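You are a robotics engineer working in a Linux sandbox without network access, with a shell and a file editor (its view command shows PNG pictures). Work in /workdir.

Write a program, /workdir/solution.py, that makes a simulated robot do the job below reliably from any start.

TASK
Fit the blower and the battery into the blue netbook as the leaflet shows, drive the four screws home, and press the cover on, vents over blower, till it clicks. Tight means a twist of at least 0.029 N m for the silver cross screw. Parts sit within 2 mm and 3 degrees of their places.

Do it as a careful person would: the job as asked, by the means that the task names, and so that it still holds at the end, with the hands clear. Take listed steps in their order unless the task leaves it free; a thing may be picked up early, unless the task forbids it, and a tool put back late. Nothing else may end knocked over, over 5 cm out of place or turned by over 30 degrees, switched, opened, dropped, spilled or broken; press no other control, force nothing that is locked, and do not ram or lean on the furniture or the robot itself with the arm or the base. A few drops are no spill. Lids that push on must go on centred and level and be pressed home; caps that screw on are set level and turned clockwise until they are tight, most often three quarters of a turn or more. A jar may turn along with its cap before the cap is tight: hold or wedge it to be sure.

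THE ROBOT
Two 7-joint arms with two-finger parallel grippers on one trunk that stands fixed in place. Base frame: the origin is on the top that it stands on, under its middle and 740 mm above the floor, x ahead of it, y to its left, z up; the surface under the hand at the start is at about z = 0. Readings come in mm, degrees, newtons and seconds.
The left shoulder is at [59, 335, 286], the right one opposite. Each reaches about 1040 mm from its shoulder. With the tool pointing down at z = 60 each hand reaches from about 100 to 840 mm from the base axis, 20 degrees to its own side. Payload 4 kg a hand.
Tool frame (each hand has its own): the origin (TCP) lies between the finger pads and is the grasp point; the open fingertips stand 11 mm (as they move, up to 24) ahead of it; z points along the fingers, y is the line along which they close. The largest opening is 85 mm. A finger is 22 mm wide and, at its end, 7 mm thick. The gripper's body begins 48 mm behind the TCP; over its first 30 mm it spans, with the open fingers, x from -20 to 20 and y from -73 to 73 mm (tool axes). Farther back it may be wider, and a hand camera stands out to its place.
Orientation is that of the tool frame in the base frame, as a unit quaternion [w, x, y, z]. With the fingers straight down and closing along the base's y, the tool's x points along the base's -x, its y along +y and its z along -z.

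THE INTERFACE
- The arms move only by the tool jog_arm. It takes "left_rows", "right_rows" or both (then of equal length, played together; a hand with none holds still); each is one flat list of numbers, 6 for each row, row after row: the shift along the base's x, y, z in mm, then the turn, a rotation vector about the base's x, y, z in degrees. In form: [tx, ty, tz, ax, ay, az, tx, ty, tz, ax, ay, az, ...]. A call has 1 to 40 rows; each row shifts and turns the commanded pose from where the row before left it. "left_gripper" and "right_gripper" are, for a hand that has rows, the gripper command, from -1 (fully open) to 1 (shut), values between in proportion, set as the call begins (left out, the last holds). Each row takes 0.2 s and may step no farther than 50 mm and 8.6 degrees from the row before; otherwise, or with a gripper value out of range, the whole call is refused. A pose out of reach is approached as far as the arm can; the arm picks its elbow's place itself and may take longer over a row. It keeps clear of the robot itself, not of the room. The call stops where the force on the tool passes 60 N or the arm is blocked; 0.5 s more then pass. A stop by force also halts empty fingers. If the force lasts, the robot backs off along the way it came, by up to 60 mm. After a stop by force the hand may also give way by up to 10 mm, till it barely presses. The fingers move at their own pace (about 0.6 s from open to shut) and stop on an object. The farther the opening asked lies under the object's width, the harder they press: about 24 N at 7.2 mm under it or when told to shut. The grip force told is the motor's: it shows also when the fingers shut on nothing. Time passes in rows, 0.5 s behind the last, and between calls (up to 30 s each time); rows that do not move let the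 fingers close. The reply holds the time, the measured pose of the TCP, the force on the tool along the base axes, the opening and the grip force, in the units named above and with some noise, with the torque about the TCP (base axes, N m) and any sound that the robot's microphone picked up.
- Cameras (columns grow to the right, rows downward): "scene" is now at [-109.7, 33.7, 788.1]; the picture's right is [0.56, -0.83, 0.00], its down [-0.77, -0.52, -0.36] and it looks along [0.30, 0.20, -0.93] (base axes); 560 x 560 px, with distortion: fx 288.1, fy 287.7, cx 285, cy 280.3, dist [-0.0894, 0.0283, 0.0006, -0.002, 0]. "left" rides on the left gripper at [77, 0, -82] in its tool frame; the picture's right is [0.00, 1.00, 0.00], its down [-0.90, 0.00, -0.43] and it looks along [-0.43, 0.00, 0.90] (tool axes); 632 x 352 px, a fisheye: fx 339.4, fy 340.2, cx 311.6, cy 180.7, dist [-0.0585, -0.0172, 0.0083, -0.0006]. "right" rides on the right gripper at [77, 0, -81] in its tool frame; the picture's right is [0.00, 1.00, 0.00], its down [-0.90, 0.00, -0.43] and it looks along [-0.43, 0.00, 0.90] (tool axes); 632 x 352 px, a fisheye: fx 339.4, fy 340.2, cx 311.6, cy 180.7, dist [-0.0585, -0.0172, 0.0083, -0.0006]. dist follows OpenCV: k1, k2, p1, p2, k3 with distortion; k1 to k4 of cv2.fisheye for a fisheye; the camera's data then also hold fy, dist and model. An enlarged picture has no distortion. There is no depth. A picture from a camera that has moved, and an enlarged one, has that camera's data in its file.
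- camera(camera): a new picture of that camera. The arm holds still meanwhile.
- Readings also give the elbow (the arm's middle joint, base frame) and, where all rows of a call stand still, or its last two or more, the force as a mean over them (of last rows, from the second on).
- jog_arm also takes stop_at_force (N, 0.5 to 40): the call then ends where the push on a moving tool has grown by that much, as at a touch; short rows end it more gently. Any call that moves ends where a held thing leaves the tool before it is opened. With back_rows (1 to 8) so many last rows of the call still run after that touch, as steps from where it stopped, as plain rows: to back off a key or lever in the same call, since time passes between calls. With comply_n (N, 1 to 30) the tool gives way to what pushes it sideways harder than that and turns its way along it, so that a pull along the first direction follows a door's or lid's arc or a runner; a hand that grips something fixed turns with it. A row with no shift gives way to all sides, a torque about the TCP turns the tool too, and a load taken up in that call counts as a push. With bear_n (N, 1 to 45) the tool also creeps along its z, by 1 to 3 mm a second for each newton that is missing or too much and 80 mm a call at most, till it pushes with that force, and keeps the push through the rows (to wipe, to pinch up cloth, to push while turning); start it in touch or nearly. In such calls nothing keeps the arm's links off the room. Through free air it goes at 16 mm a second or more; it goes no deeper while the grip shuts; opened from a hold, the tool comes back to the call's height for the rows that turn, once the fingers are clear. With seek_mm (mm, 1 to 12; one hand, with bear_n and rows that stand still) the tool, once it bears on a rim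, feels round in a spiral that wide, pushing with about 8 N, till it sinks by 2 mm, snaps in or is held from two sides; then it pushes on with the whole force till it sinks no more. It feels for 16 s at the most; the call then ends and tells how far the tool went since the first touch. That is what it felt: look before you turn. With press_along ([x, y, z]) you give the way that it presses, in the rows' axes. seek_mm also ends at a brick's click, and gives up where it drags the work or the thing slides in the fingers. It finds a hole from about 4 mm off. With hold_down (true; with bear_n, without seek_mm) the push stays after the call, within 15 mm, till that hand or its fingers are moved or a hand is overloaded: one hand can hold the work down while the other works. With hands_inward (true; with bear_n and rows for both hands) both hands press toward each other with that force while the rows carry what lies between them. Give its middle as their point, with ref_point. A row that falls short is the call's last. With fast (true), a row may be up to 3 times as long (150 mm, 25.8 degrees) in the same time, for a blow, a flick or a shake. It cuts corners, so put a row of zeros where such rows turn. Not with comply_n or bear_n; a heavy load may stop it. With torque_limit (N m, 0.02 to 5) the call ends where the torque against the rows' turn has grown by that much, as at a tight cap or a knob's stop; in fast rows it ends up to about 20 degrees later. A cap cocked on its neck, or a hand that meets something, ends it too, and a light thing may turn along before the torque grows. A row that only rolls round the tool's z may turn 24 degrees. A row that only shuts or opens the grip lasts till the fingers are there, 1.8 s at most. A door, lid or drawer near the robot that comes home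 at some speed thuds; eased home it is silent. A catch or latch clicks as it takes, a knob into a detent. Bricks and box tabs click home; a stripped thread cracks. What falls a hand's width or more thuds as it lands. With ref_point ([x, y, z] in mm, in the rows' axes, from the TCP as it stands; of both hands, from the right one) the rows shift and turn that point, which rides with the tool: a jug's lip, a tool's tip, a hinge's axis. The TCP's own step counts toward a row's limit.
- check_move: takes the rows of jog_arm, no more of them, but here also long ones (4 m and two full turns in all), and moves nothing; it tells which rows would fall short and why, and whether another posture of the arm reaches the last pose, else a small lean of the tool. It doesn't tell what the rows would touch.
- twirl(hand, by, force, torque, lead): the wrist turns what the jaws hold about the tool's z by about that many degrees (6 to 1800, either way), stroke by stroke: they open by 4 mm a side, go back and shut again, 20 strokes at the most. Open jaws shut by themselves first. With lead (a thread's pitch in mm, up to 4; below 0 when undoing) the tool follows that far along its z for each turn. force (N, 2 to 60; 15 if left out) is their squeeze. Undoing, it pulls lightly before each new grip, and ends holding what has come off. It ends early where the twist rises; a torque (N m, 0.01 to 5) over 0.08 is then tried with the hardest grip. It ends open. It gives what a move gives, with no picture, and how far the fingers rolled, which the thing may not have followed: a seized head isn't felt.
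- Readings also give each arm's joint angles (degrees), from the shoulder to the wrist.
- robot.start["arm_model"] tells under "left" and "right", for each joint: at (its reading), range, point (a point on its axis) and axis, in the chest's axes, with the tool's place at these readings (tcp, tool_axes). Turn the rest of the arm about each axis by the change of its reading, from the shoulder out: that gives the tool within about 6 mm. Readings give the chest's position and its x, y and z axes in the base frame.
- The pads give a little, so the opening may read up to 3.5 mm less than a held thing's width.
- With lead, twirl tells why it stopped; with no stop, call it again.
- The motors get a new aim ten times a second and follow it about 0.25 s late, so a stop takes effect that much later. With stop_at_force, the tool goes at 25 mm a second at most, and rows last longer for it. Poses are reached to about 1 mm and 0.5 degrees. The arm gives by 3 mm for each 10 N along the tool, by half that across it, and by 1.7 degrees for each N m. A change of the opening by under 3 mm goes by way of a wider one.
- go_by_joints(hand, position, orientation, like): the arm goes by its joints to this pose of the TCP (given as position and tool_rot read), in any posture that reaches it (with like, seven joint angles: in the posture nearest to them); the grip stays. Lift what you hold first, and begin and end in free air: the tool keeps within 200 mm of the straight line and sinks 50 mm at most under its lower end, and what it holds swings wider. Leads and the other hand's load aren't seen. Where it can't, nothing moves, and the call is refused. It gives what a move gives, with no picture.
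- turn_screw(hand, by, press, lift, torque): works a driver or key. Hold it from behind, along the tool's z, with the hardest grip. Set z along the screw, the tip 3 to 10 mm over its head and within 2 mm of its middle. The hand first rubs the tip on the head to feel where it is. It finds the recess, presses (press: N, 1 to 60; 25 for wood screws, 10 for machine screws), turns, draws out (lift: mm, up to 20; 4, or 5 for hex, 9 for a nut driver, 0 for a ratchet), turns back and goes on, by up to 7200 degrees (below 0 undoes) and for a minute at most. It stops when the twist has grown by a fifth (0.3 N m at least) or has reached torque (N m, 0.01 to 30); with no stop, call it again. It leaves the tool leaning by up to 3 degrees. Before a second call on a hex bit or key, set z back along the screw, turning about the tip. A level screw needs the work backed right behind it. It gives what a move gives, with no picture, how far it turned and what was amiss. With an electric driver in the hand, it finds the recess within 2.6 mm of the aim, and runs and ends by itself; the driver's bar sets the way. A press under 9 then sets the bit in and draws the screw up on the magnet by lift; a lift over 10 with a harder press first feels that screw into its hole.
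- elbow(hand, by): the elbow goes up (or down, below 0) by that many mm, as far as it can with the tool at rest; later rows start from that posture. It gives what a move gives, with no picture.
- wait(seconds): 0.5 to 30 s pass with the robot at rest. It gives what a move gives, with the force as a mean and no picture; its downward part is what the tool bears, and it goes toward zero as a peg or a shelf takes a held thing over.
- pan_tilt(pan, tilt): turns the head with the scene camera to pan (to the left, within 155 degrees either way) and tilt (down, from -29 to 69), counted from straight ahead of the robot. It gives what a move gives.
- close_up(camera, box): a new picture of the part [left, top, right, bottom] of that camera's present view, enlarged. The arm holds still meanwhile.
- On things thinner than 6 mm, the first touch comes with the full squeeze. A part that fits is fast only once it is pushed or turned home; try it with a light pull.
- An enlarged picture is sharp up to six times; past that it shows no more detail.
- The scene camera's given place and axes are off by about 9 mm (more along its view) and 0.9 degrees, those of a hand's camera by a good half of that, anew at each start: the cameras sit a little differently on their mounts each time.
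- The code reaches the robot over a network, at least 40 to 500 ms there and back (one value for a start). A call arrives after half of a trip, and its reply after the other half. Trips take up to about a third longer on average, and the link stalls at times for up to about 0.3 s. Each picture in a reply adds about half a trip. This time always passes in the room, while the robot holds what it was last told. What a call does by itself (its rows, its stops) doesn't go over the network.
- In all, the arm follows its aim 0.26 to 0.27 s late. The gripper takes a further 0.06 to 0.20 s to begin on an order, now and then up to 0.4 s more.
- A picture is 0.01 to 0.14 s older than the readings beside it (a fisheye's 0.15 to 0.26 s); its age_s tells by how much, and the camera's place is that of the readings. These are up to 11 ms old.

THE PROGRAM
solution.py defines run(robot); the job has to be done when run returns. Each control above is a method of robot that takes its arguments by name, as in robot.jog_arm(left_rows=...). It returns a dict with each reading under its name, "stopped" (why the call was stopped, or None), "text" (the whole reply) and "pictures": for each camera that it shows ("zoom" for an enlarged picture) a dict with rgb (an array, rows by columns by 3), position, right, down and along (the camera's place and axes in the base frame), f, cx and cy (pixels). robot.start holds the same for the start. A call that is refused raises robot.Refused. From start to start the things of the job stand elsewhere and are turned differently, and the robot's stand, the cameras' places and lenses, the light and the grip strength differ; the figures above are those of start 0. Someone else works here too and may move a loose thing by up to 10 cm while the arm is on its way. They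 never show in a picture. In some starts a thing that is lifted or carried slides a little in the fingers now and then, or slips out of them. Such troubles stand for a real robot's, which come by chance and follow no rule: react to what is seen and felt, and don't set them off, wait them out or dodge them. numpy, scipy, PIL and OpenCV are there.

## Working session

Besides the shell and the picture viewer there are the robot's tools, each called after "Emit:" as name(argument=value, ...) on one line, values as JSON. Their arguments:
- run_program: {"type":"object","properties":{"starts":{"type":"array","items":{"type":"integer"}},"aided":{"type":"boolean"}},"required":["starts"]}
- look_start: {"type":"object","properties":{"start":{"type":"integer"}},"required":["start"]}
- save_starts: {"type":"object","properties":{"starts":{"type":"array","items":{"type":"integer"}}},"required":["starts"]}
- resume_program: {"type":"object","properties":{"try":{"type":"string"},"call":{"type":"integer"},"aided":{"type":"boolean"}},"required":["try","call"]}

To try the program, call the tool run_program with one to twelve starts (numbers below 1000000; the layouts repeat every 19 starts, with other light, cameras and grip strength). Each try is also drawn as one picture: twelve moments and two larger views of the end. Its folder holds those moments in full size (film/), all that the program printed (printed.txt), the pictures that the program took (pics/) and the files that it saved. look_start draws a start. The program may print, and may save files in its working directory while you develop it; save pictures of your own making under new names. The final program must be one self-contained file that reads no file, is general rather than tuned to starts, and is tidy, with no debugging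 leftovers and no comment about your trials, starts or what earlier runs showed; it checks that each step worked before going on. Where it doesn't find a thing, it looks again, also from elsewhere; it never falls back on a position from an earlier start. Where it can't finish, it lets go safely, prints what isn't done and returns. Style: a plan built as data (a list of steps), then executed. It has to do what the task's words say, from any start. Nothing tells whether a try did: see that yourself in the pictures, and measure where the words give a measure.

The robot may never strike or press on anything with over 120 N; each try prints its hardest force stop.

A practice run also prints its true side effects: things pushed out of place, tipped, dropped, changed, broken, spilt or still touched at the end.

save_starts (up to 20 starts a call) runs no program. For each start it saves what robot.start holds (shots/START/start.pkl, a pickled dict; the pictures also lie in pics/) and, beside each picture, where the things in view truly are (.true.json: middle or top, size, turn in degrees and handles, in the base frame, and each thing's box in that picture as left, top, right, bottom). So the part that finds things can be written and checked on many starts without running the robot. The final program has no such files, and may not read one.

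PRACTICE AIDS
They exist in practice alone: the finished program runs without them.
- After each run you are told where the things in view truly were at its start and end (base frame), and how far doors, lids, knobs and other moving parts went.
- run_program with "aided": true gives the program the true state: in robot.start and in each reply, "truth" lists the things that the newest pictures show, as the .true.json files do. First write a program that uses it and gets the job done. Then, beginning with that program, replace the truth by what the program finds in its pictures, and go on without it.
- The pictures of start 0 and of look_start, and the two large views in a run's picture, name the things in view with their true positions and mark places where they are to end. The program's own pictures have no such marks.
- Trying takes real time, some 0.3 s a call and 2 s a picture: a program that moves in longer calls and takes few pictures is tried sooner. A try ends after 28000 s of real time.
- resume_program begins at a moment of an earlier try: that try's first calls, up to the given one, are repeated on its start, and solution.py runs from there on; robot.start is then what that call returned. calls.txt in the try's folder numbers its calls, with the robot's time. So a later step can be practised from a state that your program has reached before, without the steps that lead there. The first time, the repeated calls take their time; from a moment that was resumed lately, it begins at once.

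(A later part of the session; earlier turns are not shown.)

```bash
cd /workdir; cat src/e_arms.py src/f_motion.py
```

```text
# ---------------------------------------------------------------- the robot's body

TRUNK = [box(flat(yaw=yaw), (-47, 47), (-28, 28), (0, 70)) for yaw in (0, 45, 90, 135)] + [
    box(flat(), (-70, 66), (-28, 28), (70, 112)),
    box(frame(turn=(0, -10.7, 0)), (-25, 25), (-25, 25), (100, 800)),
    box(flat(-150, 0, 830), (-90, 90), (-90, 90), (-90, 90))]
PARKED = (0, -25, 0, 45, 0, 60)
FINGER_BALLS = 10


def fingertips(opening):
    """How far the fingertips stand ahead of the TCP."""
    return np.sqrt(57.15 ** 2 - (opening / 2 - 5.4) ** 2) - 32.5


def hand_balls(opening):
    """Balls (x, y, z, radius) in tool axes that fill the hand, the fingers' ends first."""
    tip, y = fingertips(opening), opening / 2
    side = np.array([(-6, y + 3, tip - 5, 5), (6, y + 3, tip - 5, 5), (-4, y + 6, tip - 14, 7), (4, y + 6, tip - 14, 7),
                     (0, y + 7, tip - 26, 11), (0, y + 11, tip - 42, 16), (0, y + 13, tip - 62, 21),
                     (0, y / 2 + 24, -62, 25), (50, 20, -155, 32)])
    middle = [(85, 0, -92, 27), (-40, 0, -92, 26)] + [(0, 0, z, 43) for z in range(-88, -300, -42)]
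    return np.vstack([np.stack([side, side * (1, -1, 1, 1)], 1).reshape(-1, 4), middle])


def hand_outline(opening):
    """Corners of the blocks of the hand that its own camera sees."""
    tip, y = fingertips(opening), opening / 2
    side = [corners((-11.5, 11.5), (y - 0.3, y + 8), (tip - 40, tip + 0.7)),
            corners((-8, 8), (y, y + 17), (tip - 40, tip - 5)),
            corners((-20, 20), (y - 4, y + 30), (tip - 62, tip - 38)),
            np.vstack([corners((-20, 20), (y - 6, y + 34), (tip - 58,)), corners((-20, 20), (4, 75), (-60,))])]
    return side + [block * (1, -1, 1) for block in side] + [corners((-32, 30), (-70, 70), (-72, -50))]


def spin(angles, axis):
    return Rotation.from_rotvec(np.multiply.outer(angles, np.eye(3)[axis])).as_matrix()


class Linkage:
    """An arm as a chain of z and y joints. Postures are rows of seven joint angles."""

    def __init__(self, model, chest):
        points, axes = np.array(model["point"]) + chest, unit(np.array(model["axis"]))
        tcp, self.tool = np.array(model["tcp"]) + chest, np.array(model["tool_axes"]).T
        for joint in reversed(range(7)):
            undo = Rotation.from_rotvec(-np.radians(model["at"][joint]) * axes[joint]).as_matrix()
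            points[joint + 1:] = (points[joint + 1:] - points[joint]) @ undo.T + points[joint]
            axes[joint + 1:] = axes[joint + 1:] @ undo.T
            tcp, self.tool = undo @ (tcp - points[joint]) + points[joint], undo @ self.tool
        self.limits, self.signs = np.array(model["range"], float), np.sign(axes.sum(1))
        self.shoulder = np.r_[points[0, :2], points[1, 2]]
        self.upper, self.fore, self.hand = np.diff([*points[1::2, 2], tcp[2]])

    def forward(self, postures):
        """Elbows, wrists and tool poses."""
        angles = np.radians(np.atleast_2d(postures)) * self.signs
        turns = list(itertools.accumulate((spin(angles[:, j], 2 - j % 2) for j in range(7)), np.matmul))
        elbows = self.shoulder + self.upper * turns[1][..., 2]
        wrists = elbows + self.fore * turns[3][..., 2]
        poses = np.tile(np.eye(4), (len(angles), 1, 1))
        poses[:, :3, :3], poses[:, :3, 3] = turns[6] @ self.tool, wrists + self.hand * turns[6][..., 2]
        return elbows, wrists, poses

    def solve(self, poses, swivels):
        """Elbow-up postures for these poses, with the third joint at `swivels`, and the degrees to spare."""
        poses = np.reshape(poses, (-1, 4, 4))
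        x, y, z = (poses[:, :3, 3] - self.hand * poses[:, :3, 2] - self.shoulder).T
        cosine = (x * x + y * y + z * z - self.upper ** 2 - self.fore ** 2) / (2 * self.upper * self.fore)
        bend, swivel = np.arccos(np.clip(cosine, -1, 1)), np.radians(swivels) * self.signs[2] + 0 * x
        out, aside = self.fore * np.sin(bend) * np.array([np.cos(swivel), np.sin(swivel)])
        ahead = np.sqrt(np.maximum(x * x + y * y - aside ** 2, 0))
        first = [np.arctan2(y, x) - np.arctan2(aside, ahead),
                 np.arctan2(ahead, z) - np.arctan2(out, self.upper + self.fore * np.cos(bend)), swivel, bend]
        forearm = spin(first[0], 2) @ spin(first[1], 1) @ spin(swivel, 2) @ spin(bend, 1)
        rest = forearm.transpose(0, 2, 1) @ poses[:, :3, :3] @ self.tool.T
        way = np.where(rest[:, 0, 2] < 0, -1, 1)
        last = [np.arctan2(way * rest[:, 1, 2], way * rest[:, 0, 2]), way * np.arccos(np.clip(rest[:, 2, 2], -1, 1)),
                np.arctan2(way * rest[:, 2, 1], -way * rest[:, 2, 0])]
        postures = (np.degrees(np.stack(first + last, 1)) * self.signs + 180) % 360 - 180
        spare = np.minimum(postures - self.limits[:, 0], self.limits[:, 1] - postures)
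        spare[:, 3] = np.minimum(4 * spare[:, 3], postures[:, 3] - 8)
        return postures, np.where(ahead > 0, spare.min(1), -99)

    def allows(self, postures):
        return bool(np.all((postures >= self.limits[:, 0] - 1) & (postures <= self.limits[:, 1] + 1)))

    def raised(self, posture, height):
        """The posture with the tool lifted to `height`, and drawn in where the arm is too short for that."""
        _, (wrist,), (pose,) = self.forward(posture)
        lift = height - pose[2, 3]
        if lift < 5:
            return posture
        reach = wrist + (0, 0, lift) - self.shoulder
        most = np.sqrt(max((self.upper + self.fore - 12) ** 2 - reach[2] ** 2, 0))
        inward = reach[:2] * min(0, most / length(reach[:2]) - 1)
        (lifted,), (spare,) = self.solve(flat(*inward, lift) @ pose, posture[2])
        return lifted if spare > 0 and np.abs(lifted - posture).max() < 120 else posture

    def balls(self, postures, tool_balls):
        """Centres and radii of balls that fill the arm: five for the upper arm, five for the forearm, the rest."""
        elbows, wrists, poses = self.forward(postures)
        shares = np.linspace(0.2, 1, 5)[:, None]
        return (np.concatenate([self.shoulder + shares * (elbows - self.shoulder)[:, None],
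                                elbows[:, None] + shares * (wrists - elbows)[:, None],
                                tool_balls[:, :3] @ poses[:, :3, :3].transpose(0, 2, 1) + poses[:, None, :3, 3]], 1),
                np.r_[[52] * 5, [47] * 5, tool_balls[:, 3]])

    def post(self):
        """Centres and radii of balls that fill the arm's fixed part."""
        return np.linspace(self.shoulder * (1, 1, 0.05), self.shoulder, 8), np.full(8, 51.0)


def ball_gaps(centres, radii, others, other_radii):
    return (length(centres[:, :, None] - others) - radii[:, None] - other_radii).min((1, 2))


# ---------------------------------------------------------------- cameras and hands

class Slipped(Trouble):
    """The held thing has left the fingers."""


class Stuck(Trouble):
    """The robot has refused a call."""


class Link:
    """The robot with its newest readings."""

    def __init__(self, robot):
        self.robot, self.now, self.heard = robot, robot.start, ""

    def call(self, control, **arguments):
        plain = {name: value.ravel().tolist() if isinstance(value, (np.ndarray, np.generic)) and np.ndim(value)
                 else value for name, value in arguments.items()}
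        try:
            reply = getattr(self.robot, control)(**plain)
        except self.robot.Refused as refusal:
            raise Stuck(f"{control} was refused: {refusal}") from None
        if "left_position" in reply:
            self.now = reply
        self.heard += " ".join(line for line in reply["text"].splitlines() if "heard" in line)
        return reply


class Camera:
    """Takes enlarged pictures of chosen places and marks where the robot hides the view."""

    def __init__(self, link, name, hands):
        self.link, self.name, self.hands = link, name, hands
        self.lens, self.mount = link.robot.start["pictures"][name], np.zeros(6)
        self.carrier, self.aim = None, np.eye(4)

    def look(self, point, radius, at_load=False):
        """A picture of everything within `radius` of the point, or None if the camera doesn't face it."""
        lens, (rows, columns) = self.lens, self.lens["rgb"].shape[:2]
        x, y, z = apply(inverse(self.carrier @ frame(self.mount[:3], self.mount[3:]) @ self.aim), point)
        bearing, width = np.arctan2(np.hypot(x, y), z), np.arctan2(radius, length(np.array([x, y, z])))
        angles = np.clip([bearing, bearing + width, bearing - width], -1.2, 1.2)
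        spread = angles if lens["model"] == "fisheye" else np.tan(np.clip(angles, -1, 1))
        spread = lens["f"] * spread * (1 + lens["dist"][0] * spread ** 2 + lens["dist"][1] * spread ** 4)
        column, row = np.array([lens["cx"], lens["cy"]]) + spread[0] * unit(np.array([x, y]))
        wide = max((spread[1] - spread[2]) / 2, columns / 12)
        if not (-wide / 2 < column < columns + wide / 2 and -wide / 2 < row < rows + wide / 2):
            return None
        wide = min(wide, columns / 2 - 2)
        column, row = np.clip(column, wide, columns - 1 - wide), np.clip(row, 10, rows - 11)
        high = min(wide, row, rows - 1 - row)
        reply = self.link.call("close_up", camera=self.name,
                               box=np.round([column - wide, row - high, column + wide, row + high]).astype(int))
        view = View(reply["pictures"]["zoom"], self.carrier, self.mount)
        self.mark_robot(view, at_load)
        return view

    def mark_robot(self, view, at_load):
        directions = unit(corners(*[(-1, 0, 1)] * 3)) * 1.12
        for block in TRUNK[:5]:
            view.hide(block.corners())
        for low, high in itertools.pairwise(np.linspace(-1, 1, 9) * TRUNK[5].half[2]):
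            view.hide(apply(TRUNK[5].pose, corners((-22, 22), (-22, 22), (low, high))))
        for hand in self.hands.values():
            for centre, radius in zip(*hand.body(with_hand=hand.side != self.name)):
                view.hide(centre + (radius + 4) * directions)
            if hand.side == self.name:
                for block in hand_outline(hand.opening):
                    view.hide(apply(hand.pose, block))
            if len(hand.load) and not at_load:
                view.hide(apply(hand.pose, np.vstack([ball[:3] + 1.4 * ball[3] * directions for ball in hand.load])))


class Head(Camera):
    def face(self, pan, tilt):
        self.link.call("pan_tilt", pan=pan, tilt=tilt)
        picture = self.link.call("camera", camera="scene")["pictures"]["scene"]
        self.carrier = frame(picture["position"])
        self.carrier[:3, :3] = axes_of(picture)


Stance = namedtuple("Stance", "pose posture score")
SWIVELS = (0, -25, 25, -50, 50)
UNFIT, NO_LOAD = -1000.0, np.zeros((0, 4))
DETOURS = np.array([[15, 0, 0, 0, 0, 0, 0], [0, 10, 0, -20, 0, 10, 0], [0, 0, 20, 0, 0, 0, 0], [0, 0, 0, 0, 0, 0, 50]])


class Hand(Camera):
    """An arm, its gripper and its camera. `room` maps names to the boxes that it must keep clear of."""

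    def __init__(self, link, side, hands, room):
        super().__init__(link, side, hands)
        self.side, self.room, self.calibrated = side, room, False
        self.linkage = Linkage(link.now["arm_model"][side], np.array(link.now["chest position"]))
        self.eye = frame(apply(inverse(self.pose), self.lens["position"]))
        self.aim[:3, :3] = self.pose[:3, :3].T @ axes_of(self.lens)
        self.load, self.still, self.trail = NO_LOAD, False, []

    def reading(self, name):
        return np.array(self.link.now[f"{self.side}_{name}"], float)

    @property
    def pose(self):
        pose = frame(self.reading("position"))
        pose[:3, :3] = Rotation.from_quat(np.roll(self.reading("tool_rot"), -1)).as_matrix()
        return pose

    @property
    def posture(self):
        return self.reading("joint angles")

    @property
    def opening(self):
        return float(self.reading("opening"))

    def look(self, point, radius, at_load=False):
        if not self.still:
            self.link.call("wait", seconds=0.5)
        self.carrier, self.still = self.pose @ self.eye, True
        return super().look(point, radius, at_load)

    def body(self, with_hand=True, parked=False):
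        (centres,), radii = self.linkage.balls([*PARKED, 0] if parked else self.posture, hand_balls(self.opening))
        post, post_radii = self.linkage.post()
        count = len(radii) if with_hand else 10
        return np.vstack([post, centres[:count]]), np.r_[post_radii, radii[:count]]

    # -- planning

    def clearance(self, postures, opening, load=NO_LOAD, touching=(), alone=False):
        """The least gap to anything in each posture.

        The fingers' ends and the load may meet `touching`. If `alone`, the other arm counts as parked.
        """
        own = hand_balls(opening)
        centres, radii = self.linkage.balls(postures, np.vstack([own, load]))
        rest = np.r_[:10, 10 + FINGER_BALLS:10 + len(own)]
        gaps = [ball_gaps(centres[:, 7:], radii[7:], *self.linkage.post()),
                ball_gaps(centres[:, 10:], radii[10:], centres[:, None, :3], radii[:3])]
        gaps += [ball_gaps(centres, radii, *hand.body(parked=alone)) - 15
                 for hand in self.hands.values() if hand is not self]
        for name, blocks in self.room.items():
            tested = rest if name in touching else slice(None)
            gaps += [(block.distance(centres[:, tested]) - radii[tested]).min(1) for block in blocks]
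        return np.min(gaps, 0)

    def stances(self, poses, opening, load=NO_LOAD, touching=(), rise=0.0, stroke=0, spindle=DOWN, near=None):
        """For each pose, the best posture and how good it is, there and `rise` higher.

        The tool must be able to turn clockwise by `stroke` about `spindle`, which is a pose in its own axes.
        The elbow swings to either side in such strokes.
        """
        poses = np.reshape(poses, (-1, 4, 4))
        best = [Stance(pose, None, UNFIT) for pose in poses]
        trials = [(lift, 0, 0) for lift in {0.0, rise}]
        trials += [(0, roll, swing) for roll in np.linspace(0, stroke, 5) for swing in (0, 40, -40) if stroke]
        for swivel in SWIVELS[:1] if stroke else SWIVELS:
            postures, spare = self.linkage.solve(poses, swivel)
            alive = np.flatnonzero([room > 2 and stance.score < 30 for room, stance in zip(spare, best)])
            gap = np.full(len(poses), 25.0)
            for lift, roll, swing in trials:
                if len(alive):
                    turned = flat(z=lift) @ poses[alive] @ spindle @ flat(yaw=-roll) @ inverse(spindle)
                    tried, room = self.linkage.solve(turned, swivel + swing)
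                    if not swing:
                        wrapped = np.abs(postures[alive, 6] + roll * self.linkage.signs[6] - tried[:, 6]) > 120
                        spare[alive] = np.minimum(spare[alive], room - 4 * bool(stroke) - 99 * wrapped)
                    gap[alive] = np.minimum(gap[alive], self.clearance(tried, opening, load, touching, True))
                    alive = alive[(spare[alive] > 2) & (gap[alive] > -3)]
            way = np.abs(postures - (self.posture if near is None else near)).max(1)
            scores = gap + 2 * np.minimum(gap - 6, 0) + np.minimum(spare, 12) - 0.08 * abs(swivel) - 0.02 * way
            for i in alive:
                if scores[i] > best[i].score:
                    best[i] = Stance(poses[i], postures[i], scores[i])
        return best

    def stance(self, poses, opening, costs=0.0, **demands):
        """The best of these poses after their costs."""
        options = self.stances(poses, opening, **demands)
        scores = np.array([option.score for option in options]) - costs
        return options[scores.argmax()]._replace(score=scores.max())

    def route(self, start, goal):
        """Postures that lead from `start` to `goal` clear of everything, as low as that can be done, or None."""
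        rng = np.random.default_rng(0)
        ends = self.linkage.forward([start, goal])[2][:, :3, 3]
        end_gaps = self.clearance([start, goal], self.opening, self.load)

        def margin(path):
            """By how much the path keeps the gap that is wanted: 20 mm, less near an end that has less."""
            steps = np.vstack([np.linspace(a, b, int(np.abs(b - a).max() / 1.5) + 2) for a, b in itertools.pairwise(path)])
            ways = length(self.linkage.forward(steps)[2][:, None, :3, 3] - ends)
            wanted = np.minimum((end_gaps - 2 + 0.15 * ways).min(1), 20)
            gaps = self.clearance(steps, self.opening, self.load)
            return (gaps - wanted).min(), (gaps - np.minimum(wanted, 4)).min()

        def paths():
            """Ways over the top at rising heights, with detours once the straight ones are 100 mm higher."""
            heights = (0, 25, 50, 85, 130, 180, 250, 350, 450)
            tops = {height: [self.linkage.raised(end, ends[:, 2].min() + height) for end in (start, goal)] for height in heights}
            tries = [(height + 100 * (count > 0) + 6 * count, height, count) for height in heights for count in range(25)]
            for _, height, count in sorted(tries):
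                up, down = tops[height]
                yield [start, up, *[(up + down) / 2 + rng.normal(size=4) @ DETOURS] * (count > 0), down, goal]

        best, most = None, -np.inf
        for path in filter(self.linkage.allows, paths()):
            spare, safety = margin(path)
            if spare >= 0:
                return path
            if spare > most and safety > -4:
                best, most = path, spare
        return best

    # -- moving

    def command(self, control, **arguments):
        self.still = False
        reply = self.link.call(control, **arguments)
        if len(self.load) and ("left the tool" in reply["text"] or self.opening < 2.5):
            self.load = NO_LOAD
            raise Slipped("the held thing slipped out of the fingers")
        return reply

    def hop(self, pose, posture, halvings=4):
        """Go by the joints. If the robot sees no way, go in two halves, or a short way along a straight line."""
        quaternion = np.roll(Rotation.from_matrix(pose[:3, :3]).as_quat(), 1)
        try:
            reply = self.command("go_by_joints", hand=self.side, position=pose[:3, 3], orientation=quaternion,
                                 like=np.array(posture, float))
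        except Stuck:
            if np.abs(posture - self.posture).max() < 15 or not halvings:
                return self.glide(pose)
            half = (posture + self.posture) / 2
            self.hop(self.linkage.forward(half)[2][0], half, halvings - 1)
            return self.hop(pose, posture, halvings - 1)
        if reply["stopped"] and length(self.pose[:3, 3] - pose[:3, 3]) > 3:
            raise Trouble(f"the {self.side} arm was stopped: {reply['stopped']}")

    def glide(self, pose):
        way = np.r_[(pose - self.pose)[:3, 3], turn_of(pose @ inverse(self.pose))]
        count = min(40, int(max(length(way[:3]) / 8, length(way[3:]) / 4)) + 1)
        self.jog([way / count] * count)
        if length(self.pose[:3, 3] - pose[:3, 3]) > 6:
            raise Trouble(f"the {self.side} arm can't get to {np.round(pose[:3, 3])}")

    def follow(self, path):
        for a, b in itertools.pairwise(path):
            if np.abs(b - a).max() > 0.01:
                for posture in np.linspace(a, b, int(np.abs(b - a)[:6].max() / 45) + 2)[1:]:
                    yield posture

    def travel(self, stance):
        """Go to the stance. If there is no way from here, go back the way the arm came, and on from there."""
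        for back in range(len(self.trail) + 1):
            retreat = [self.posture, *self.trail[::-1][:back]]
            path = self.route(retreat[-1], stance.posture)
            if path:
                break
        else:
            raise Trouble(f"the {self.side} arm has no free way")
        self.trail = (self.trail[:len(self.trail) - back] + path)[-10:]
        *between, last = [*self.follow(retreat + path)] or [stance.posture]
        for posture in between:
            self.hop(self.linkage.forward(posture)[2][0], posture)
        self.hop(stance.pose, last)

    def nudge(self, pose):
        """A short and straight move that leaves the elbow where it is."""
        (posture,), _ = self.linkage.solve(pose, self.posture[2])
        self.hop(pose, posture)

    def approach(self, stance, rise):
        """Go to the place `rise` above the stance."""
        above = flat(z=rise) @ stance.pose
        self.travel(Stance(above, self.linkage.solve(above, stance.posture[2])[0][0], stance.score))

    def settle(self, pose, within=0.6):
        """Move to a pose close by, and aim off by a part of what is missed till it is reached."""
        aim = pose
        for tries in range(3):
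            miss = (pose - self.pose)[:3, 3]
            if length(miss * (1, 1, 0.6)) < within and length(turn_of(inverse(pose) @ self.pose)) < within:
                return
            aim = flat(*np.clip(miss, -1, 1) / 2) @ aim if tries else pose
            self.nudge(aim)

    def jog(self, rows, **options):
        return self.command("jog_arm", **{self.side + "_rows": np.array(rows, float)}, **options)

    def roll(self, angle, pose, first=(), **options):
        """After the `first` rows, turn the tool about the z axis of `pose`, which rides with it."""
        count = int(np.ceil(abs(angle) / 8.5))
        return self.jog([*first] + [[0, 0, 0, *(angle / count * pose[:3, 2])]] * count,
                        ref_point=(pose - self.pose)[:3, 3], **options)

    def lift(self, height):
        self.nudge(flat(z=height) @ self.pose)

    def touch(self, depth, force, step=1.0):
        """Go down by `depth` at most, till something is met. True if it was."""
        count = min(40, int(np.ceil(depth / step)))
        return bool(self.jog([[0, 0, -depth / count, 0, 0, 0]] * count, stop_at_force=force)["stopped"])

    def fingers(self, opening):
        if opening > 0:
            self.load = NO_LOAD
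        self.jog([0] * 6, **{self.side + "_gripper": float(np.clip(1 - opening / 42.6, -1, 1))})

    def face(self, point, distance, slant=0, yaws=range(0, 360, 15), roll=None):
        """Bring the camera `distance` from the point, `slant` degrees from straight above it, with a free view.

        `roll` is an angle wished for the last joint.
        """
        poses, costs = [], []
        for farther, ahead, off, yaw in itertools.product((0, 50, 120), (10, 25)[:2 - bool(len(self.load))],
                                                          (0, -10, 12, 25), yaws):
            pose = flat(*point, yaw) @ DOWN @ frame(turn=(0, -slant - off, 0)) @ flat(z=-distance - farther)
            poses.append(pose @ frame(turn=(0, ahead, 0)) @ inverse(self.eye))
            costs.append(0.1 * farther + 0.8 * abs(off))
        poses, costs = np.array(poses), np.array(costs)
        rays = np.linspace(point, (poses @ self.eye)[:, :3, 3], 16)[2:]
        blocks = [block for blocks in self.room.values() for block in blocks if block.distance(point) > 4]
        blocked = np.min([block.distance(rays) for block in blocks], (0, 1)) < 5
        costs += 25 * blocked
        if roll is not None:
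            costs += 0.25 * np.abs(self.linkage.solve(poses, 0)[0][:, 6] - roll)
        for most in (5, 15, np.inf):
            tried = np.flatnonzero(costs <= costs.min() + most)
            stance = self.stance(poses[tried], self.opening, costs[tried], load=self.load)
            if stance.score > 28 - costs.min() - most:
                break
        if stance.posture is None:
            raise Trouble(f"the {self.side} hand can't get a view of {np.round(point[:2])}")
        self.travel(stance)

    def park(self):
        posture = np.r_[PARKED, self.posture[6]]
        if np.abs(posture - self.posture).max() > 12:
            self.travel(Stance(self.linkage.forward(posture)[2][0], posture, 0))
```

```bash
cd /workdir; cat src/g_bench.py
```

```text
# ---------------------------------------------------------------- the things of the job

def hold(point, yaw, lean, width, by_corner=False):
    """The tool's pose in a thing's axes: fingertips no lower than `point`, leaning about the closing line."""
    along = np.clip(lean, -9.5, 9.5) * by_corner
    lift = (11 - abs(along)) * np.sin(np.radians(abs(lean)))
    return flat(*point, yaw) @ DOWN @ frame((0, 0, -lift), (0, lean, 0)) @ frame((along, 0, -fingertips(width)))


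def leans(step, most):
    return sorted(range(-most, most + 1, step), key=abs)


# Tool poses that grip a thing across the same width and come to the same. `spare` ones only serve to shift it.
Holds = namedtuple("Holds", "cost width poses spare", defaults=(False,))


def level_holds(point, yaw, width, step, most, spare_most=40):
    """Holds from above, from both sides and at several leans. Those that lean more than `most` are spare."""
    return [Holds(0.4 * abs(lean), width, [hold(point, yaw + way, lean, width)], abs(lean) > most)
            for lean in leans(step, spare_most) for way in (0, 180)]


class Thing:
    """A thing on the table. `bodies` are the spans of boxes that fill it, `base` is its usual height."""

    def __init__(self, name, model, bodies, base=0.0, holds=(), rise=30.0):
        self.name, self.model, self.bodies, self.base = name, model, bodies, base
        self.holds, self.rise = sorted(holds, key=lambda holds: holds.cost), rise
        self.pose, self.seat = None, None

    @property
    def middle(self):
        return apply(self.pose, (0, 0, self.model.level))

    def blocks(self, pose):
        return [box(pose, *spans) for spans in self.bodies]

    def balls(self, pose):
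        """Balls that fill the thing at this pose."""
        balls = []
        for block in self.blocks(pose):
            radius = block.half.min()
            stations = [np.linspace(radius - half, half - radius, int((half - radius) / 11) + 2 - (half == radius))
                        for half in block.half]
            balls += [(*centre, radius) for centre in apply(block.pose, corners(*stations))]
        return np.array(balls)


def things_of_the_job():
    return [
        Thing("netbook", NETBOOK, [((-141, 141), (-96, 96), (0, 27))]),
        Thing("blower", BLOWER, [((-36, 36), (-28, 28), (0, 9))], 0,
              level_holds((0, 19, 2.5), 90, 49, 8, 16) + level_holds((0, 0.2, 2.5), 0, 55.5, 8, -1, 16)),
        Thing("battery", BATTERY, [((-114, 114), (-26, 40), (0, 10))], 12, level_holds((0, 0, 1), 0, 52, 10, 20)),
        Thing("cover", COVER, [((-140, 140), (-95, 95), (0, 14))], 16,
              [holds for v in STRIPS for holds in level_holds((0, v, 6.8), 0, 10, 10, 20)]),
        Thing("foot", FOOT, [((-30, 30), (-30, 30), (0, 6)), ((-11, 11), (-11, 11), (0, 39))]),
        Thing("screwdriver", DRIVER, [((-8, 8), (-8, 8), (34, 128)), ((-3, 3), (-3, 3), (0, 34))], 6,
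              [Holds(0, FLATS, [hold((0, 0, 81.6), yaw, 0, 21) for yaw in range(0, 360, 15)])], rise=58)]


def new_screw(number):
    return Thing(f"screw {number}", SCREW, [((-3.5, 3.5), (-3.5, 3.5), (0, 12))], 0,
                 [Holds(0.4 * abs(lean), 7, [hold((0, 0, 6), yaw, lean, 7, True) for yaw in range(0, 360, 15)])
                  for lean in leans(10, 30)], rise=25)


FLATS, EDGES = 21.2, 22.85
WORK_LOW, WORK_HIGH = (-60, -620), (540, 950)


class Bench:
    """The robot at its table, and what it knows of the things there."""

    def __init__(self, robot):
        self.link, self.hands = Link(robot), {}
        self.room = {"table": [box(flat(), (-2000, 2000), (-2000, 2000), (-100, 0))], "trunk": TRUNK}
        for side in ("right", "left"):
            self.hands[side] = Hand(self.link, side, self.hands, self.room)
        self.head = Head(self.link, "scene", self.hands)
        self.things = {thing.name: thing for thing in things_of_the_job()}
        self.netbook, self.blower, self.battery, self.cover, self.foot, self.driver = self.things.values()
        self.screws, self.no_screws, self.unscanned, self.numbers = [], [], [], itertools.count(1)
        self.overview, self.hand = [], None
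        self.driver_stowed, self.driver_yaw = True, 0.0

    def note(self, thing, pose, seat=None):
        """Remember where a thing is. `seat` is its pose in the netbook, once it is fitted there."""
        if thing is self.netbook:
            pose = flat(*pose[:2, 3], 0, yaw_of(pose))
        if thing.name in self.room and thing.pose is not None and apart(thing.pose, pose) > 20:
            self.vacate(thing)
        thing.pose, thing.seat = pose, seat
        self.room[thing.name] = thing.blocks(pose)
        if thing is self.foot and self.driver_stowed:
            self.note(self.driver, flat(*pose[:2, 3], self.driver.base, self.driver_yaw))
        if thing is self.netbook:
            for part in self.things.values():
                if part.seat is not None:
                    self.note(part, pose @ part.seat, part.seat)

    def vacate(self, thing):
        """The thing has left its place. What it lay on is still there."""
        if thing in (self.battery, self.cover) and thing.seat is None:
            self.terrain.add(thing.blocks(thing.pose)[0].corners())
        del self.room[thing.name]

    @property
    def terrain(self):
        return self.room["clutter"][0]

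    def known_boxes(self):
        """Boxes round the things that are known, with the netbook's mat."""
        return ([block for name in self.things for block in self.room.get(name, ())]
                + [box(self.netbook.pose, (-165, 165), (-115, 115), (0, 3))])

    def note_specks(self, views, low, high):
        for own in by_camera(views):
            for spot in specks(own, low, high, self.known_boxes()):
                if (all(apart(flat(*spot), screw.pose) > 18 for screw in self.screws)
                        and all(apart(flat(*spot), pose) > 8 for pose in self.no_screws)):
                    self.note_screw(flat(*spot))

    def note_screw(self, pose):
        """The loose screw at this pose, be it known or new."""
        screw = next((screw for screw in self.screws if apart(screw.pose, pose) < 7), None)
        if screw is None:
            screw = new_screw(next(self.numbers))
            self.screws.append(screw)
        self.note(screw, pose)
        return screw

    def forget(self, screw):
        self.screws.remove(screw)
        self.room.pop(screw.name, None)

    def park(self):
        """Both arms out of the way. One may have to wait for the other."""
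        for hand in self.hands.values():
            with contextlib.suppress(Trouble):
                hand.park()
        for hand in self.hands.values():
            hand.park()

    def use(self, hand):
        """Let this hand work, with the other one parked."""
        for other in self.hands.values():
            if other is not hand:
                other.park()
        self.hand = hand
        if not hand.calibrated:
            self.calibrate(hand)
        return hand

    # -- seeing the whole table

    def survey(self):
        """Pictures of the whole table: from the head, and from each hand where its arm hides the table."""
        self.park()
        self.head.face(0, 69)
        views = [self.head.look((330, y, 0), 400) for y in (0, -620, 620)]
        self.overview = balanced(views + [self.head.look((x, y, 0), 150) for y in range(-560, 841, 280) for x in (85, 365)])
        if "walls" not in self.room:
            self.room.update(surroundings(self.overview, []))
        left_wall = self.room["walls"][1].corners()[:, 1].min()
        for side, y in (("left", np.clip(left_wall - 330, 300, 620)), ("right", -460)):
            hand = self.hands[side]
            hand.face((170, y, 0), 450, yaws=(-15, 0, 15, 165, 180, 195))
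            self.overview += balanced(hand.look((130, y + dy, 0), radius) for dy, radius in ((0, 330), (-150, 160), (130, 160)))
            hand.park()

    def find_things(self):
        """Find the loose things and all obstacles in the survey's pictures."""
        for thing in (self.netbook, self.blower, self.battery, self.cover, self.foot):
            if thing.seat is None:
                fit = search(thing.model, self.overview, WORK_LOW, WORK_HIGH, thing.base)
                if fit and (thing is not self.netbook or apart(fit.pose, thing.pose) > 8):
                    self.note(thing, flat(*fit.pose[:2, 3], thing.base, yaw_of(fit.pose)))
        self.room.update(surroundings(self.overview, self.known_boxes()))
        for view in self.overview:
            if any(hand.calibrated and view.mount is hand.mount for hand in self.hands.values()):
                self.terrain.carve(view)
        self.note_specks(self.overview, WORK_LOW, WORK_HIGH)

    def scan(self, x, y):
        """Look for screws on a stretch of the table, from close by and from a slant, which shows their shanks."""
        self.hand.face(np.array([x, y, 0]), 330, 30)
        views = balanced(self.hand.look((x + dx, y + dy, 0), 85) for dx, dy in corners((-65, 65), (-65, 65)))
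        self.note_specks(views, (x - 150, y - 150), (x + 150, y + 150))

    def hunt_screws(self):
        """Scan on from where the last hunt ended, the parts' side of the netbook first, till a screw shows."""
        if not self.unscanned:
            self.no_screws = []
            self.unscanned = sorted(corners((90, 330), self.netbook.middle[1] + np.arange(-700, 300, 240)),
                                    key=lambda spot: length(spot - (100, self.netbook.middle[1] - 280)))
        while self.unscanned and not self.screws:
            x, y = self.unscanned.pop(0)
            with contextlib.suppress(Trouble):
                self.use(self.hands["left" if y > 350 else "right"])
                self.scan(x, y)

    def calibrate(self, hand):
        """Learn how the hand's camera sits on its mount, from views of the netbook with the wrist rolled."""
        for _ in range(3):
            views, way = [], -1 if hand.posture[6] < 0 else 1
            for distance, slant, roll in ((200, 20, 120), (290, 0, 40), (190, 25, -40), (230, -15, -120)):
                hand.face(self.netbook.middle, distance, slant, roll=way * roll)
                if not views:
                    self.spot(self.netbook, [hand.look(self.netbook.middle, 290)], 130)
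                views.append(hand.look(self.netbook.middle, 190))
            middle = self.netbook.middle[:2]
            fits = [search(NETBOOK, [view], middle - 30, middle + 30, 0) for view in views]
            seen = [fit.pose if fit else self.netbook.pose for fit in fits]
            fit = measure(NETBOOK, views, self.netbook.pose, 6, (10, 10, 1, 0, 0, 5), mount=hand.mount, seen=seen)
            if fit.score > 0.7:
                hand.calibrated = True
                return self.note(self.netbook, fit.pose)
            hand.mount[:] = 0
        raise Trouble(f"the {hand.side} camera's pictures of the netbook don't agree")

    def calibrate_head(self):
        """Correct the head camera so that it sees the netbook where a hand has measured it."""
        views = [view for view in self.overview if view.mount is self.head.mount]
        seen = search(NETBOOK, views, self.netbook.middle[:2] - 40, self.netbook.middle[:2] + 40, 0)
        if seen:
            self.head.mount[:3] += (self.netbook.pose - seen.pose)[:3, 3] @ self.head.carrier[:3, :3]
            measure(NETBOOK, views, self.netbook.pose, 6, np.zeros(6), mount=self.head.mount)

    def look_round(self):
        for hand in self.hands.values():
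            with contextlib.suppress(Trouble):
                hand.lift(70)
        self.survey()
        fit = search(NETBOOK, self.overview, WORK_LOW, WORK_HIGH, 0)
        if fit is None:
            raise Trouble("the netbook is not in sight")
        self.note(self.netbook, fit.pose)
        self.use(self.hands["right"])
        self.calibrate_head()
        self.find_things()

    # -- seeing one thing

    def spot(self, thing, views, margin):
        """Note the thing's pose if the views show it within `margin` of where it was."""
        middle = thing.pose[:2, 3]
        fit = search(thing.model, views, middle - margin, middle + margin, thing.pose[2, 3])
        if fit:
            self.note(thing, fit.pose, thing.seat)
        return bool(fit)

    def view_of(self, thing, margin):
        """A picture from above of the thing and of `margin` round it."""
        radius = thing.model.radius + margin
        least, slant = (260, 20) if thing is self.foot else (170, 0)
        self.hand.face(thing.middle, np.clip(2 * radius - 50, least, 430), slant)
        view = self.hand.look(thing.middle, radius)
        self.terrain.carve(view)
        return view

    def locate(self, thing):
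        """Measure the thing from close by, looking farther afield if need be. Gives the picture."""
        for last_try in (False, False, False, True):
            if thing.pose is not None:
                before, view = thing.pose, self.view_of(thing, 25)
                if self.spot(thing, [view], 25):
                    if apart(before, thing.pose) < 20:
                        return view
                    continue
                if self.spot(thing, [self.view_of(thing, 130)], 130):
                    continue
            if not last_try:
                self.survey()
                self.find_things()
        raise Trouble(f"the {thing.name} is not in sight")

    def locate_screw(self, screw):
        """Measure a screw that stands where one was noted. If there is none, note others that show nearby."""
        for _ in range(2):
            view = self.view_of(screw, 18)
            seen = [head.pose for head in screw_heads([view], screw.middle, 16, screw.pose[2, 3], 3) if is_screw(head)]
            if seen:
                return self.note(screw, min(seen, key=lambda pose: apart(pose, screw.pose))) or view
        self.forget(screw)
        self.no_screws.append(screw.pose)
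        self.scan(*screw.pose[:2, 3])
        return None
```

```bash
cd /workdir; cat src/h_handling.py
```

```text
# ---------------------------------------------------------------- picking up and putting down

Grasp = namedtuple("Grasp", "hand hold width posture score")
Held = namedtuple("Held", "thing grip")
FINGER_ROOM = 14
SPIRAL = [(0, 0)] + [(radius * np.cos(angle), radius * np.sin(angle)) for radius, count in ((1, 6), (2, 10))
                     for angle in np.arange(count) * 2 * np.pi / count]


class Handler(Bench):
    """Moves things about. `held` is the thing in the working hand with its pose in the tool's axes."""

    held = None

    def near(self, pose):
        """What the fingers' ends may come close to when they hold a thing at this pose."""
        return ["table"] + [name for name, blocks in self.room.items()
                            if any(block.distance(pose[:3, 3]) < 4 for block in blocks)]

    def placing(self, hand, thing, hold, width, goal, near=None):
        """The stance in which the hand has the thing at the goal. A round thing may be turned."""
        yaws = np.arange(-180, 180, 15) if thing.model.round else np.zeros(1)
        return hand.stance([goal @ flat(yaw=yaw) @ hold for yaw in yaws], width + 8, 0.03 * np.abs(yaws),
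                           touching=self.near(goal) + [thing.name], rise=thing.rise, near=near)

    def best_grasp(self, thing, pose, goal, hands=None, shifting=False):
        """The best way to take the thing at `pose` so that the same hand can put it at `goal`, or None."""
        best = Grasp(None, None, 0, None, UNFIT / 2)
        for hand in sorted(hands or self.hands.values(), key=lambda hand: hand is not self.hand):
            for cost, width, poses, spare in thing.holds:
                cost += 6 * (hand is not self.hand) + 4 * (not hand.calibrated)
                if best.score > 28 - cost or spare and not shifting:
                    continue
                start = hand.stance(pose @ np.array(poses), width + FINGER_ROOM,
                                    touching=self.near(pose) + [thing.name], rise=thing.rise)
                if start.score - cost > best.score:
                    hold = inverse(pose) @ start.pose
                    score = min(start.score, self.placing(hand, thing, hold, width, goal, start.posture).score) - cost
                    best = max(best, Grasp(hand, hold, width, start.posture, score), key=lambda grasp: grasp.score)
        return best if best.hand else None

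    def confirm(self, thing, earlier):
        """With the fingers just over the thing: is it still there? If so, measure it in both pictures."""
        if thing.model is SCREW:
            return screw_shows(self.hand.look(thing.middle, 12), thing.pose)
        target = self.foot if thing is self.driver else thing
        view = self.hand.look(target.middle, target.model.radius + 10)
        fit = fit_lying(target.model, [earlier, view], target.pose, 2)
        if measure(target.model, [view], fit.pose, 1, np.zeros(6)).score < 0.4:
            return False
        self.note(target, fit.pose)
        return True

    def take(self, thing, grasp, view):
        """Grip the thing and lift it. False if it wasn't where the picture showed it."""
        hand = self.hand
        hand.fingers(grasp.width + FINGER_ROOM)
        hand.approach(Stance(thing.pose @ grasp.hold, grasp.posture, 0), thing.rise)
        if not self.confirm(thing, view):
            return False
        target = thing.pose @ grasp.hold
        hand.settle(flat(z=thing.rise) @ target, 1.2)
        met = hand.touch(thing.rise - 4, 4, step=3)
        short = (hand.pose - target)[2, 3]
        if not met or short < 4:
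            hand.settle(flat(z=met * max(short + 0.7, 0)) @ target, 0.8)
            hand.fingers(0)
            if thing is self.driver:
                self.regrip_flats()
            if abs(hand.opening - grasp.width) < 3:
                self.lift_off(thing)
                return True
            hand.fingers(grasp.width + FINGER_ROOM)
        hand.nudge(flat(z=thing.rise) @ target)
        return False

    def regrip_flats(self):
        """While the fingers are on the edges of the driver's eight-sided handle, turn them toward its flats."""
        hand, way = self.hand, -np.sign(self.hand.posture[6]) * self.hand.linkage.signs[6]
        for _ in range(3):
            before = hand.opening
            if before < FLATS + 0.5:
                return
            hand.fingers(FLATS + FINGER_ROOM)
            hand.settle(hand.pose @ flat(yaw=way * (22.5 - np.degrees(np.arccos(min(before / EDGES, 1))))))
            hand.fingers(0)
            way *= -1 if hand.opening > before + 0.3 else 1

    def lift_off(self, thing):
        grip = inverse(self.hand.pose) @ thing.pose
        grip[1, 3] *= not thing.model.round
        self.vacate(thing)
        self.hold(thing, grip)
        self.hand.lift(thing.rise)

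    def hold(self, thing, grip):
        self.held, self.hand.load = Held(thing, grip), thing.balls(grip)

    @property
    def held_pose(self):
        return self.hand.pose @ self.held.grip

    def shift_held(self, shift):
        """The held thing has turned out to be this far from where it was thought to be."""
        self.hold(self.held.thing, inverse(self.hand.pose) @ flat(*shift) @ self.held_pose)

    def carry(self, goal):
        """Bring the held thing over the goal."""
        thing, grip = self.held
        stance = self.placing(self.hand, thing, inverse(grip), self.hand.opening, goal)
        if stance.posture is None:
            raise Trouble(f"the {thing.name} can't be brought to its place as it is held")
        self.hand.approach(stance, thing.rise)

    def check_grip(self):
        """Measure how a flat thing sits in the fingers. Gives the picture with the thing marked as hidden."""
        hand, (thing, grip) = self.hand, self.held
        view = hand.look(apply(hand.pose, (0, 0, 30)), 150, at_load=True)
        pivot = hand.pose @ flat(z=fingertips(hand.opening) - 4)
        play = (3, 0.3, 1.5, 3 if thing is self.cover else 0.7, 3, 0.7)
        fit = max((measure(thing.model, [view], self.held_pose, reach, play, pivot) for reach in (2.5, 7)),
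                  key=lambda fit: fit.score)
        if fit.score > 0.5:
            self.hold(thing, inverse(hand.pose) @ fit.pose)
        for block in thing.blocks(self.held_pose):
            view.hide(block.corners())
        return view

    def hold_at(self, pose, within=0.6):
        """Move the held thing to a pose close by. A round thing stays turned as it is."""
        if self.held.thing.model.round:
            pose = pose @ flat(yaw=yaw_of(inverse(pose) @ self.held_pose))
        self.hand.settle(pose @ inverse(self.held.grip), within)

    def feel(self, goal, above, force, below=3):
        """Lower the held thing from `above` over the goal till it meets something. Gives the height that is left."""
        self.hold_at(flat(z=above) @ goal)
        self.hand.touch(above + below, force, step=0.6)
        return (self.held_pose - goal)[2, 3]

    def ease_in(self, goal, above, force, slack, step):
        """Lower the held thing into its seat, trying round about if it rides up. True once it is down."""
        for dx, dy in np.multiply(SPIRAL, step):
            left = self.feel(flat(dx, dy) @ goal, above, force)
            if left < slack:
                return True
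            self.hand.lift(2)
            above = left + 2
        return False

    def release(self):
        thing, pose = self.held.thing, self.held_pose
        self.hand.fingers(self.hand.opening + 9)
        self.held = None
        self.note(thing, pose)
        self.hand.lift(thing.rise)

    def free_place(self, thing, suits):
        """A bare place on the table, near the thing, that `suits`."""
        spots = corners(range(40, 480, 20), range(-400, 800, 20), (10,))
        gaps = [block.distance(spots) for name, blocks in self.room.items()
                if name not in ("table", thing.name) for block in blocks]
        gaps += [length(spots[:, :2] - hand.linkage.shoulder[:2]) - 180 for hand in self.hands.values()]
        lack = np.maximum(thing.model.radius + 30 - np.min(gaps, 0), 0)
        places = []
        for spot in spots[np.argsort(20 * lack + length(spots - thing.middle))]:
            if all(length(spot[:2] - place[:2, 3]) > 70 for place in places) and len(places) < 12:
                places.append(flat(*spot[:2], 0, 0 if thing.model.round else yaw_of(thing.pose)))
        for place in filter(suits, places):
            return place
        raise Trouble(f"there is no free place for the {thing.name}")

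    def set_down(self, place):
        self.carry(place)
        self.feel(place, 8, 1.5, below=6)
        self.release()

    def move_aside(self, thing, goal):
        """Put the thing on a free place from which it can be brought to `goal`."""
        place = self.free_place(thing, lambda place: apart(place, thing.pose) > 40 and self.best_grasp(thing, place, goal)
                                and self.best_grasp(thing, thing.pose, place, shifting=True))
        if self.pick(thing, place, shifting=True):
            self.set_down(place)

    def screw_in_the_way(self, thing, view, goal):
        """A screw that stands on the thing, or so near that the thing can't be gripped."""
        if thing not in (self.blower, self.battery):
            return None
        for head in filter(is_screw, screw_heads([view], thing.middle, thing.model.radius + 20, 0, 12)):
            if thing.blocks(thing.pose)[0].distance(apply(head.pose, (0, 0, thing.middle[2]))) > 1:
                self.note_screw(head.pose)
        base = thing.pose[2, 3] + thing.model.level
        for head in filter(is_screw, screw_heads([view], thing.middle, thing.model.radius, base, 6)):
            if min(block.distance(apply(head.pose, (0, 0, -3))) for block in thing.blocks(thing.pose)) < 0:
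                return self.note_screw(head.pose)
        if self.screws and not self.best_grasp(thing, thing.pose, goal):
            screw = min(self.screws, key=lambda screw: apart(screw.pose, thing.pose))
            return screw if apart(screw.pose, thing.pose) < 70 else None
        return None

    def pick(self, thing, goal, hands=None, shifting=False):
        """Take the thing with a hand that can bring it to the goal. False if a screw turns out to be none."""
        if self.held and self.held.thing is thing:
            return True
        for _ in range(6):
            grasp = thing.pose is not None and self.best_grasp(thing, thing.pose, goal, hands, shifting)
            self.use(grasp.hand if grasp else self.hand)
            view = (self.locate_screw(thing) if thing.model is SCREW
                    else self.locate(self.foot if thing is self.driver else thing))
            if view is None:
                return False
            screw = self.screw_in_the_way(thing, view, goal)
            grasp = self.best_grasp(thing, thing.pose, goal, hands, shifting)
            if screw:
                self.move_aside(screw, self.netbook.pose @ flat(*HOLES[2], SCREW_SET))
            elif grasp is None and (shifting or thing is self.driver):
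                raise Trouble(f"the {thing.name} is out of reach")
            elif grasp is None:
                self.move_aside(thing, goal)
            elif grasp.hand is self.hand and self.take(thing, grasp, view):
                return True
        raise Trouble(f"the {thing.name} could not be gripped")
```

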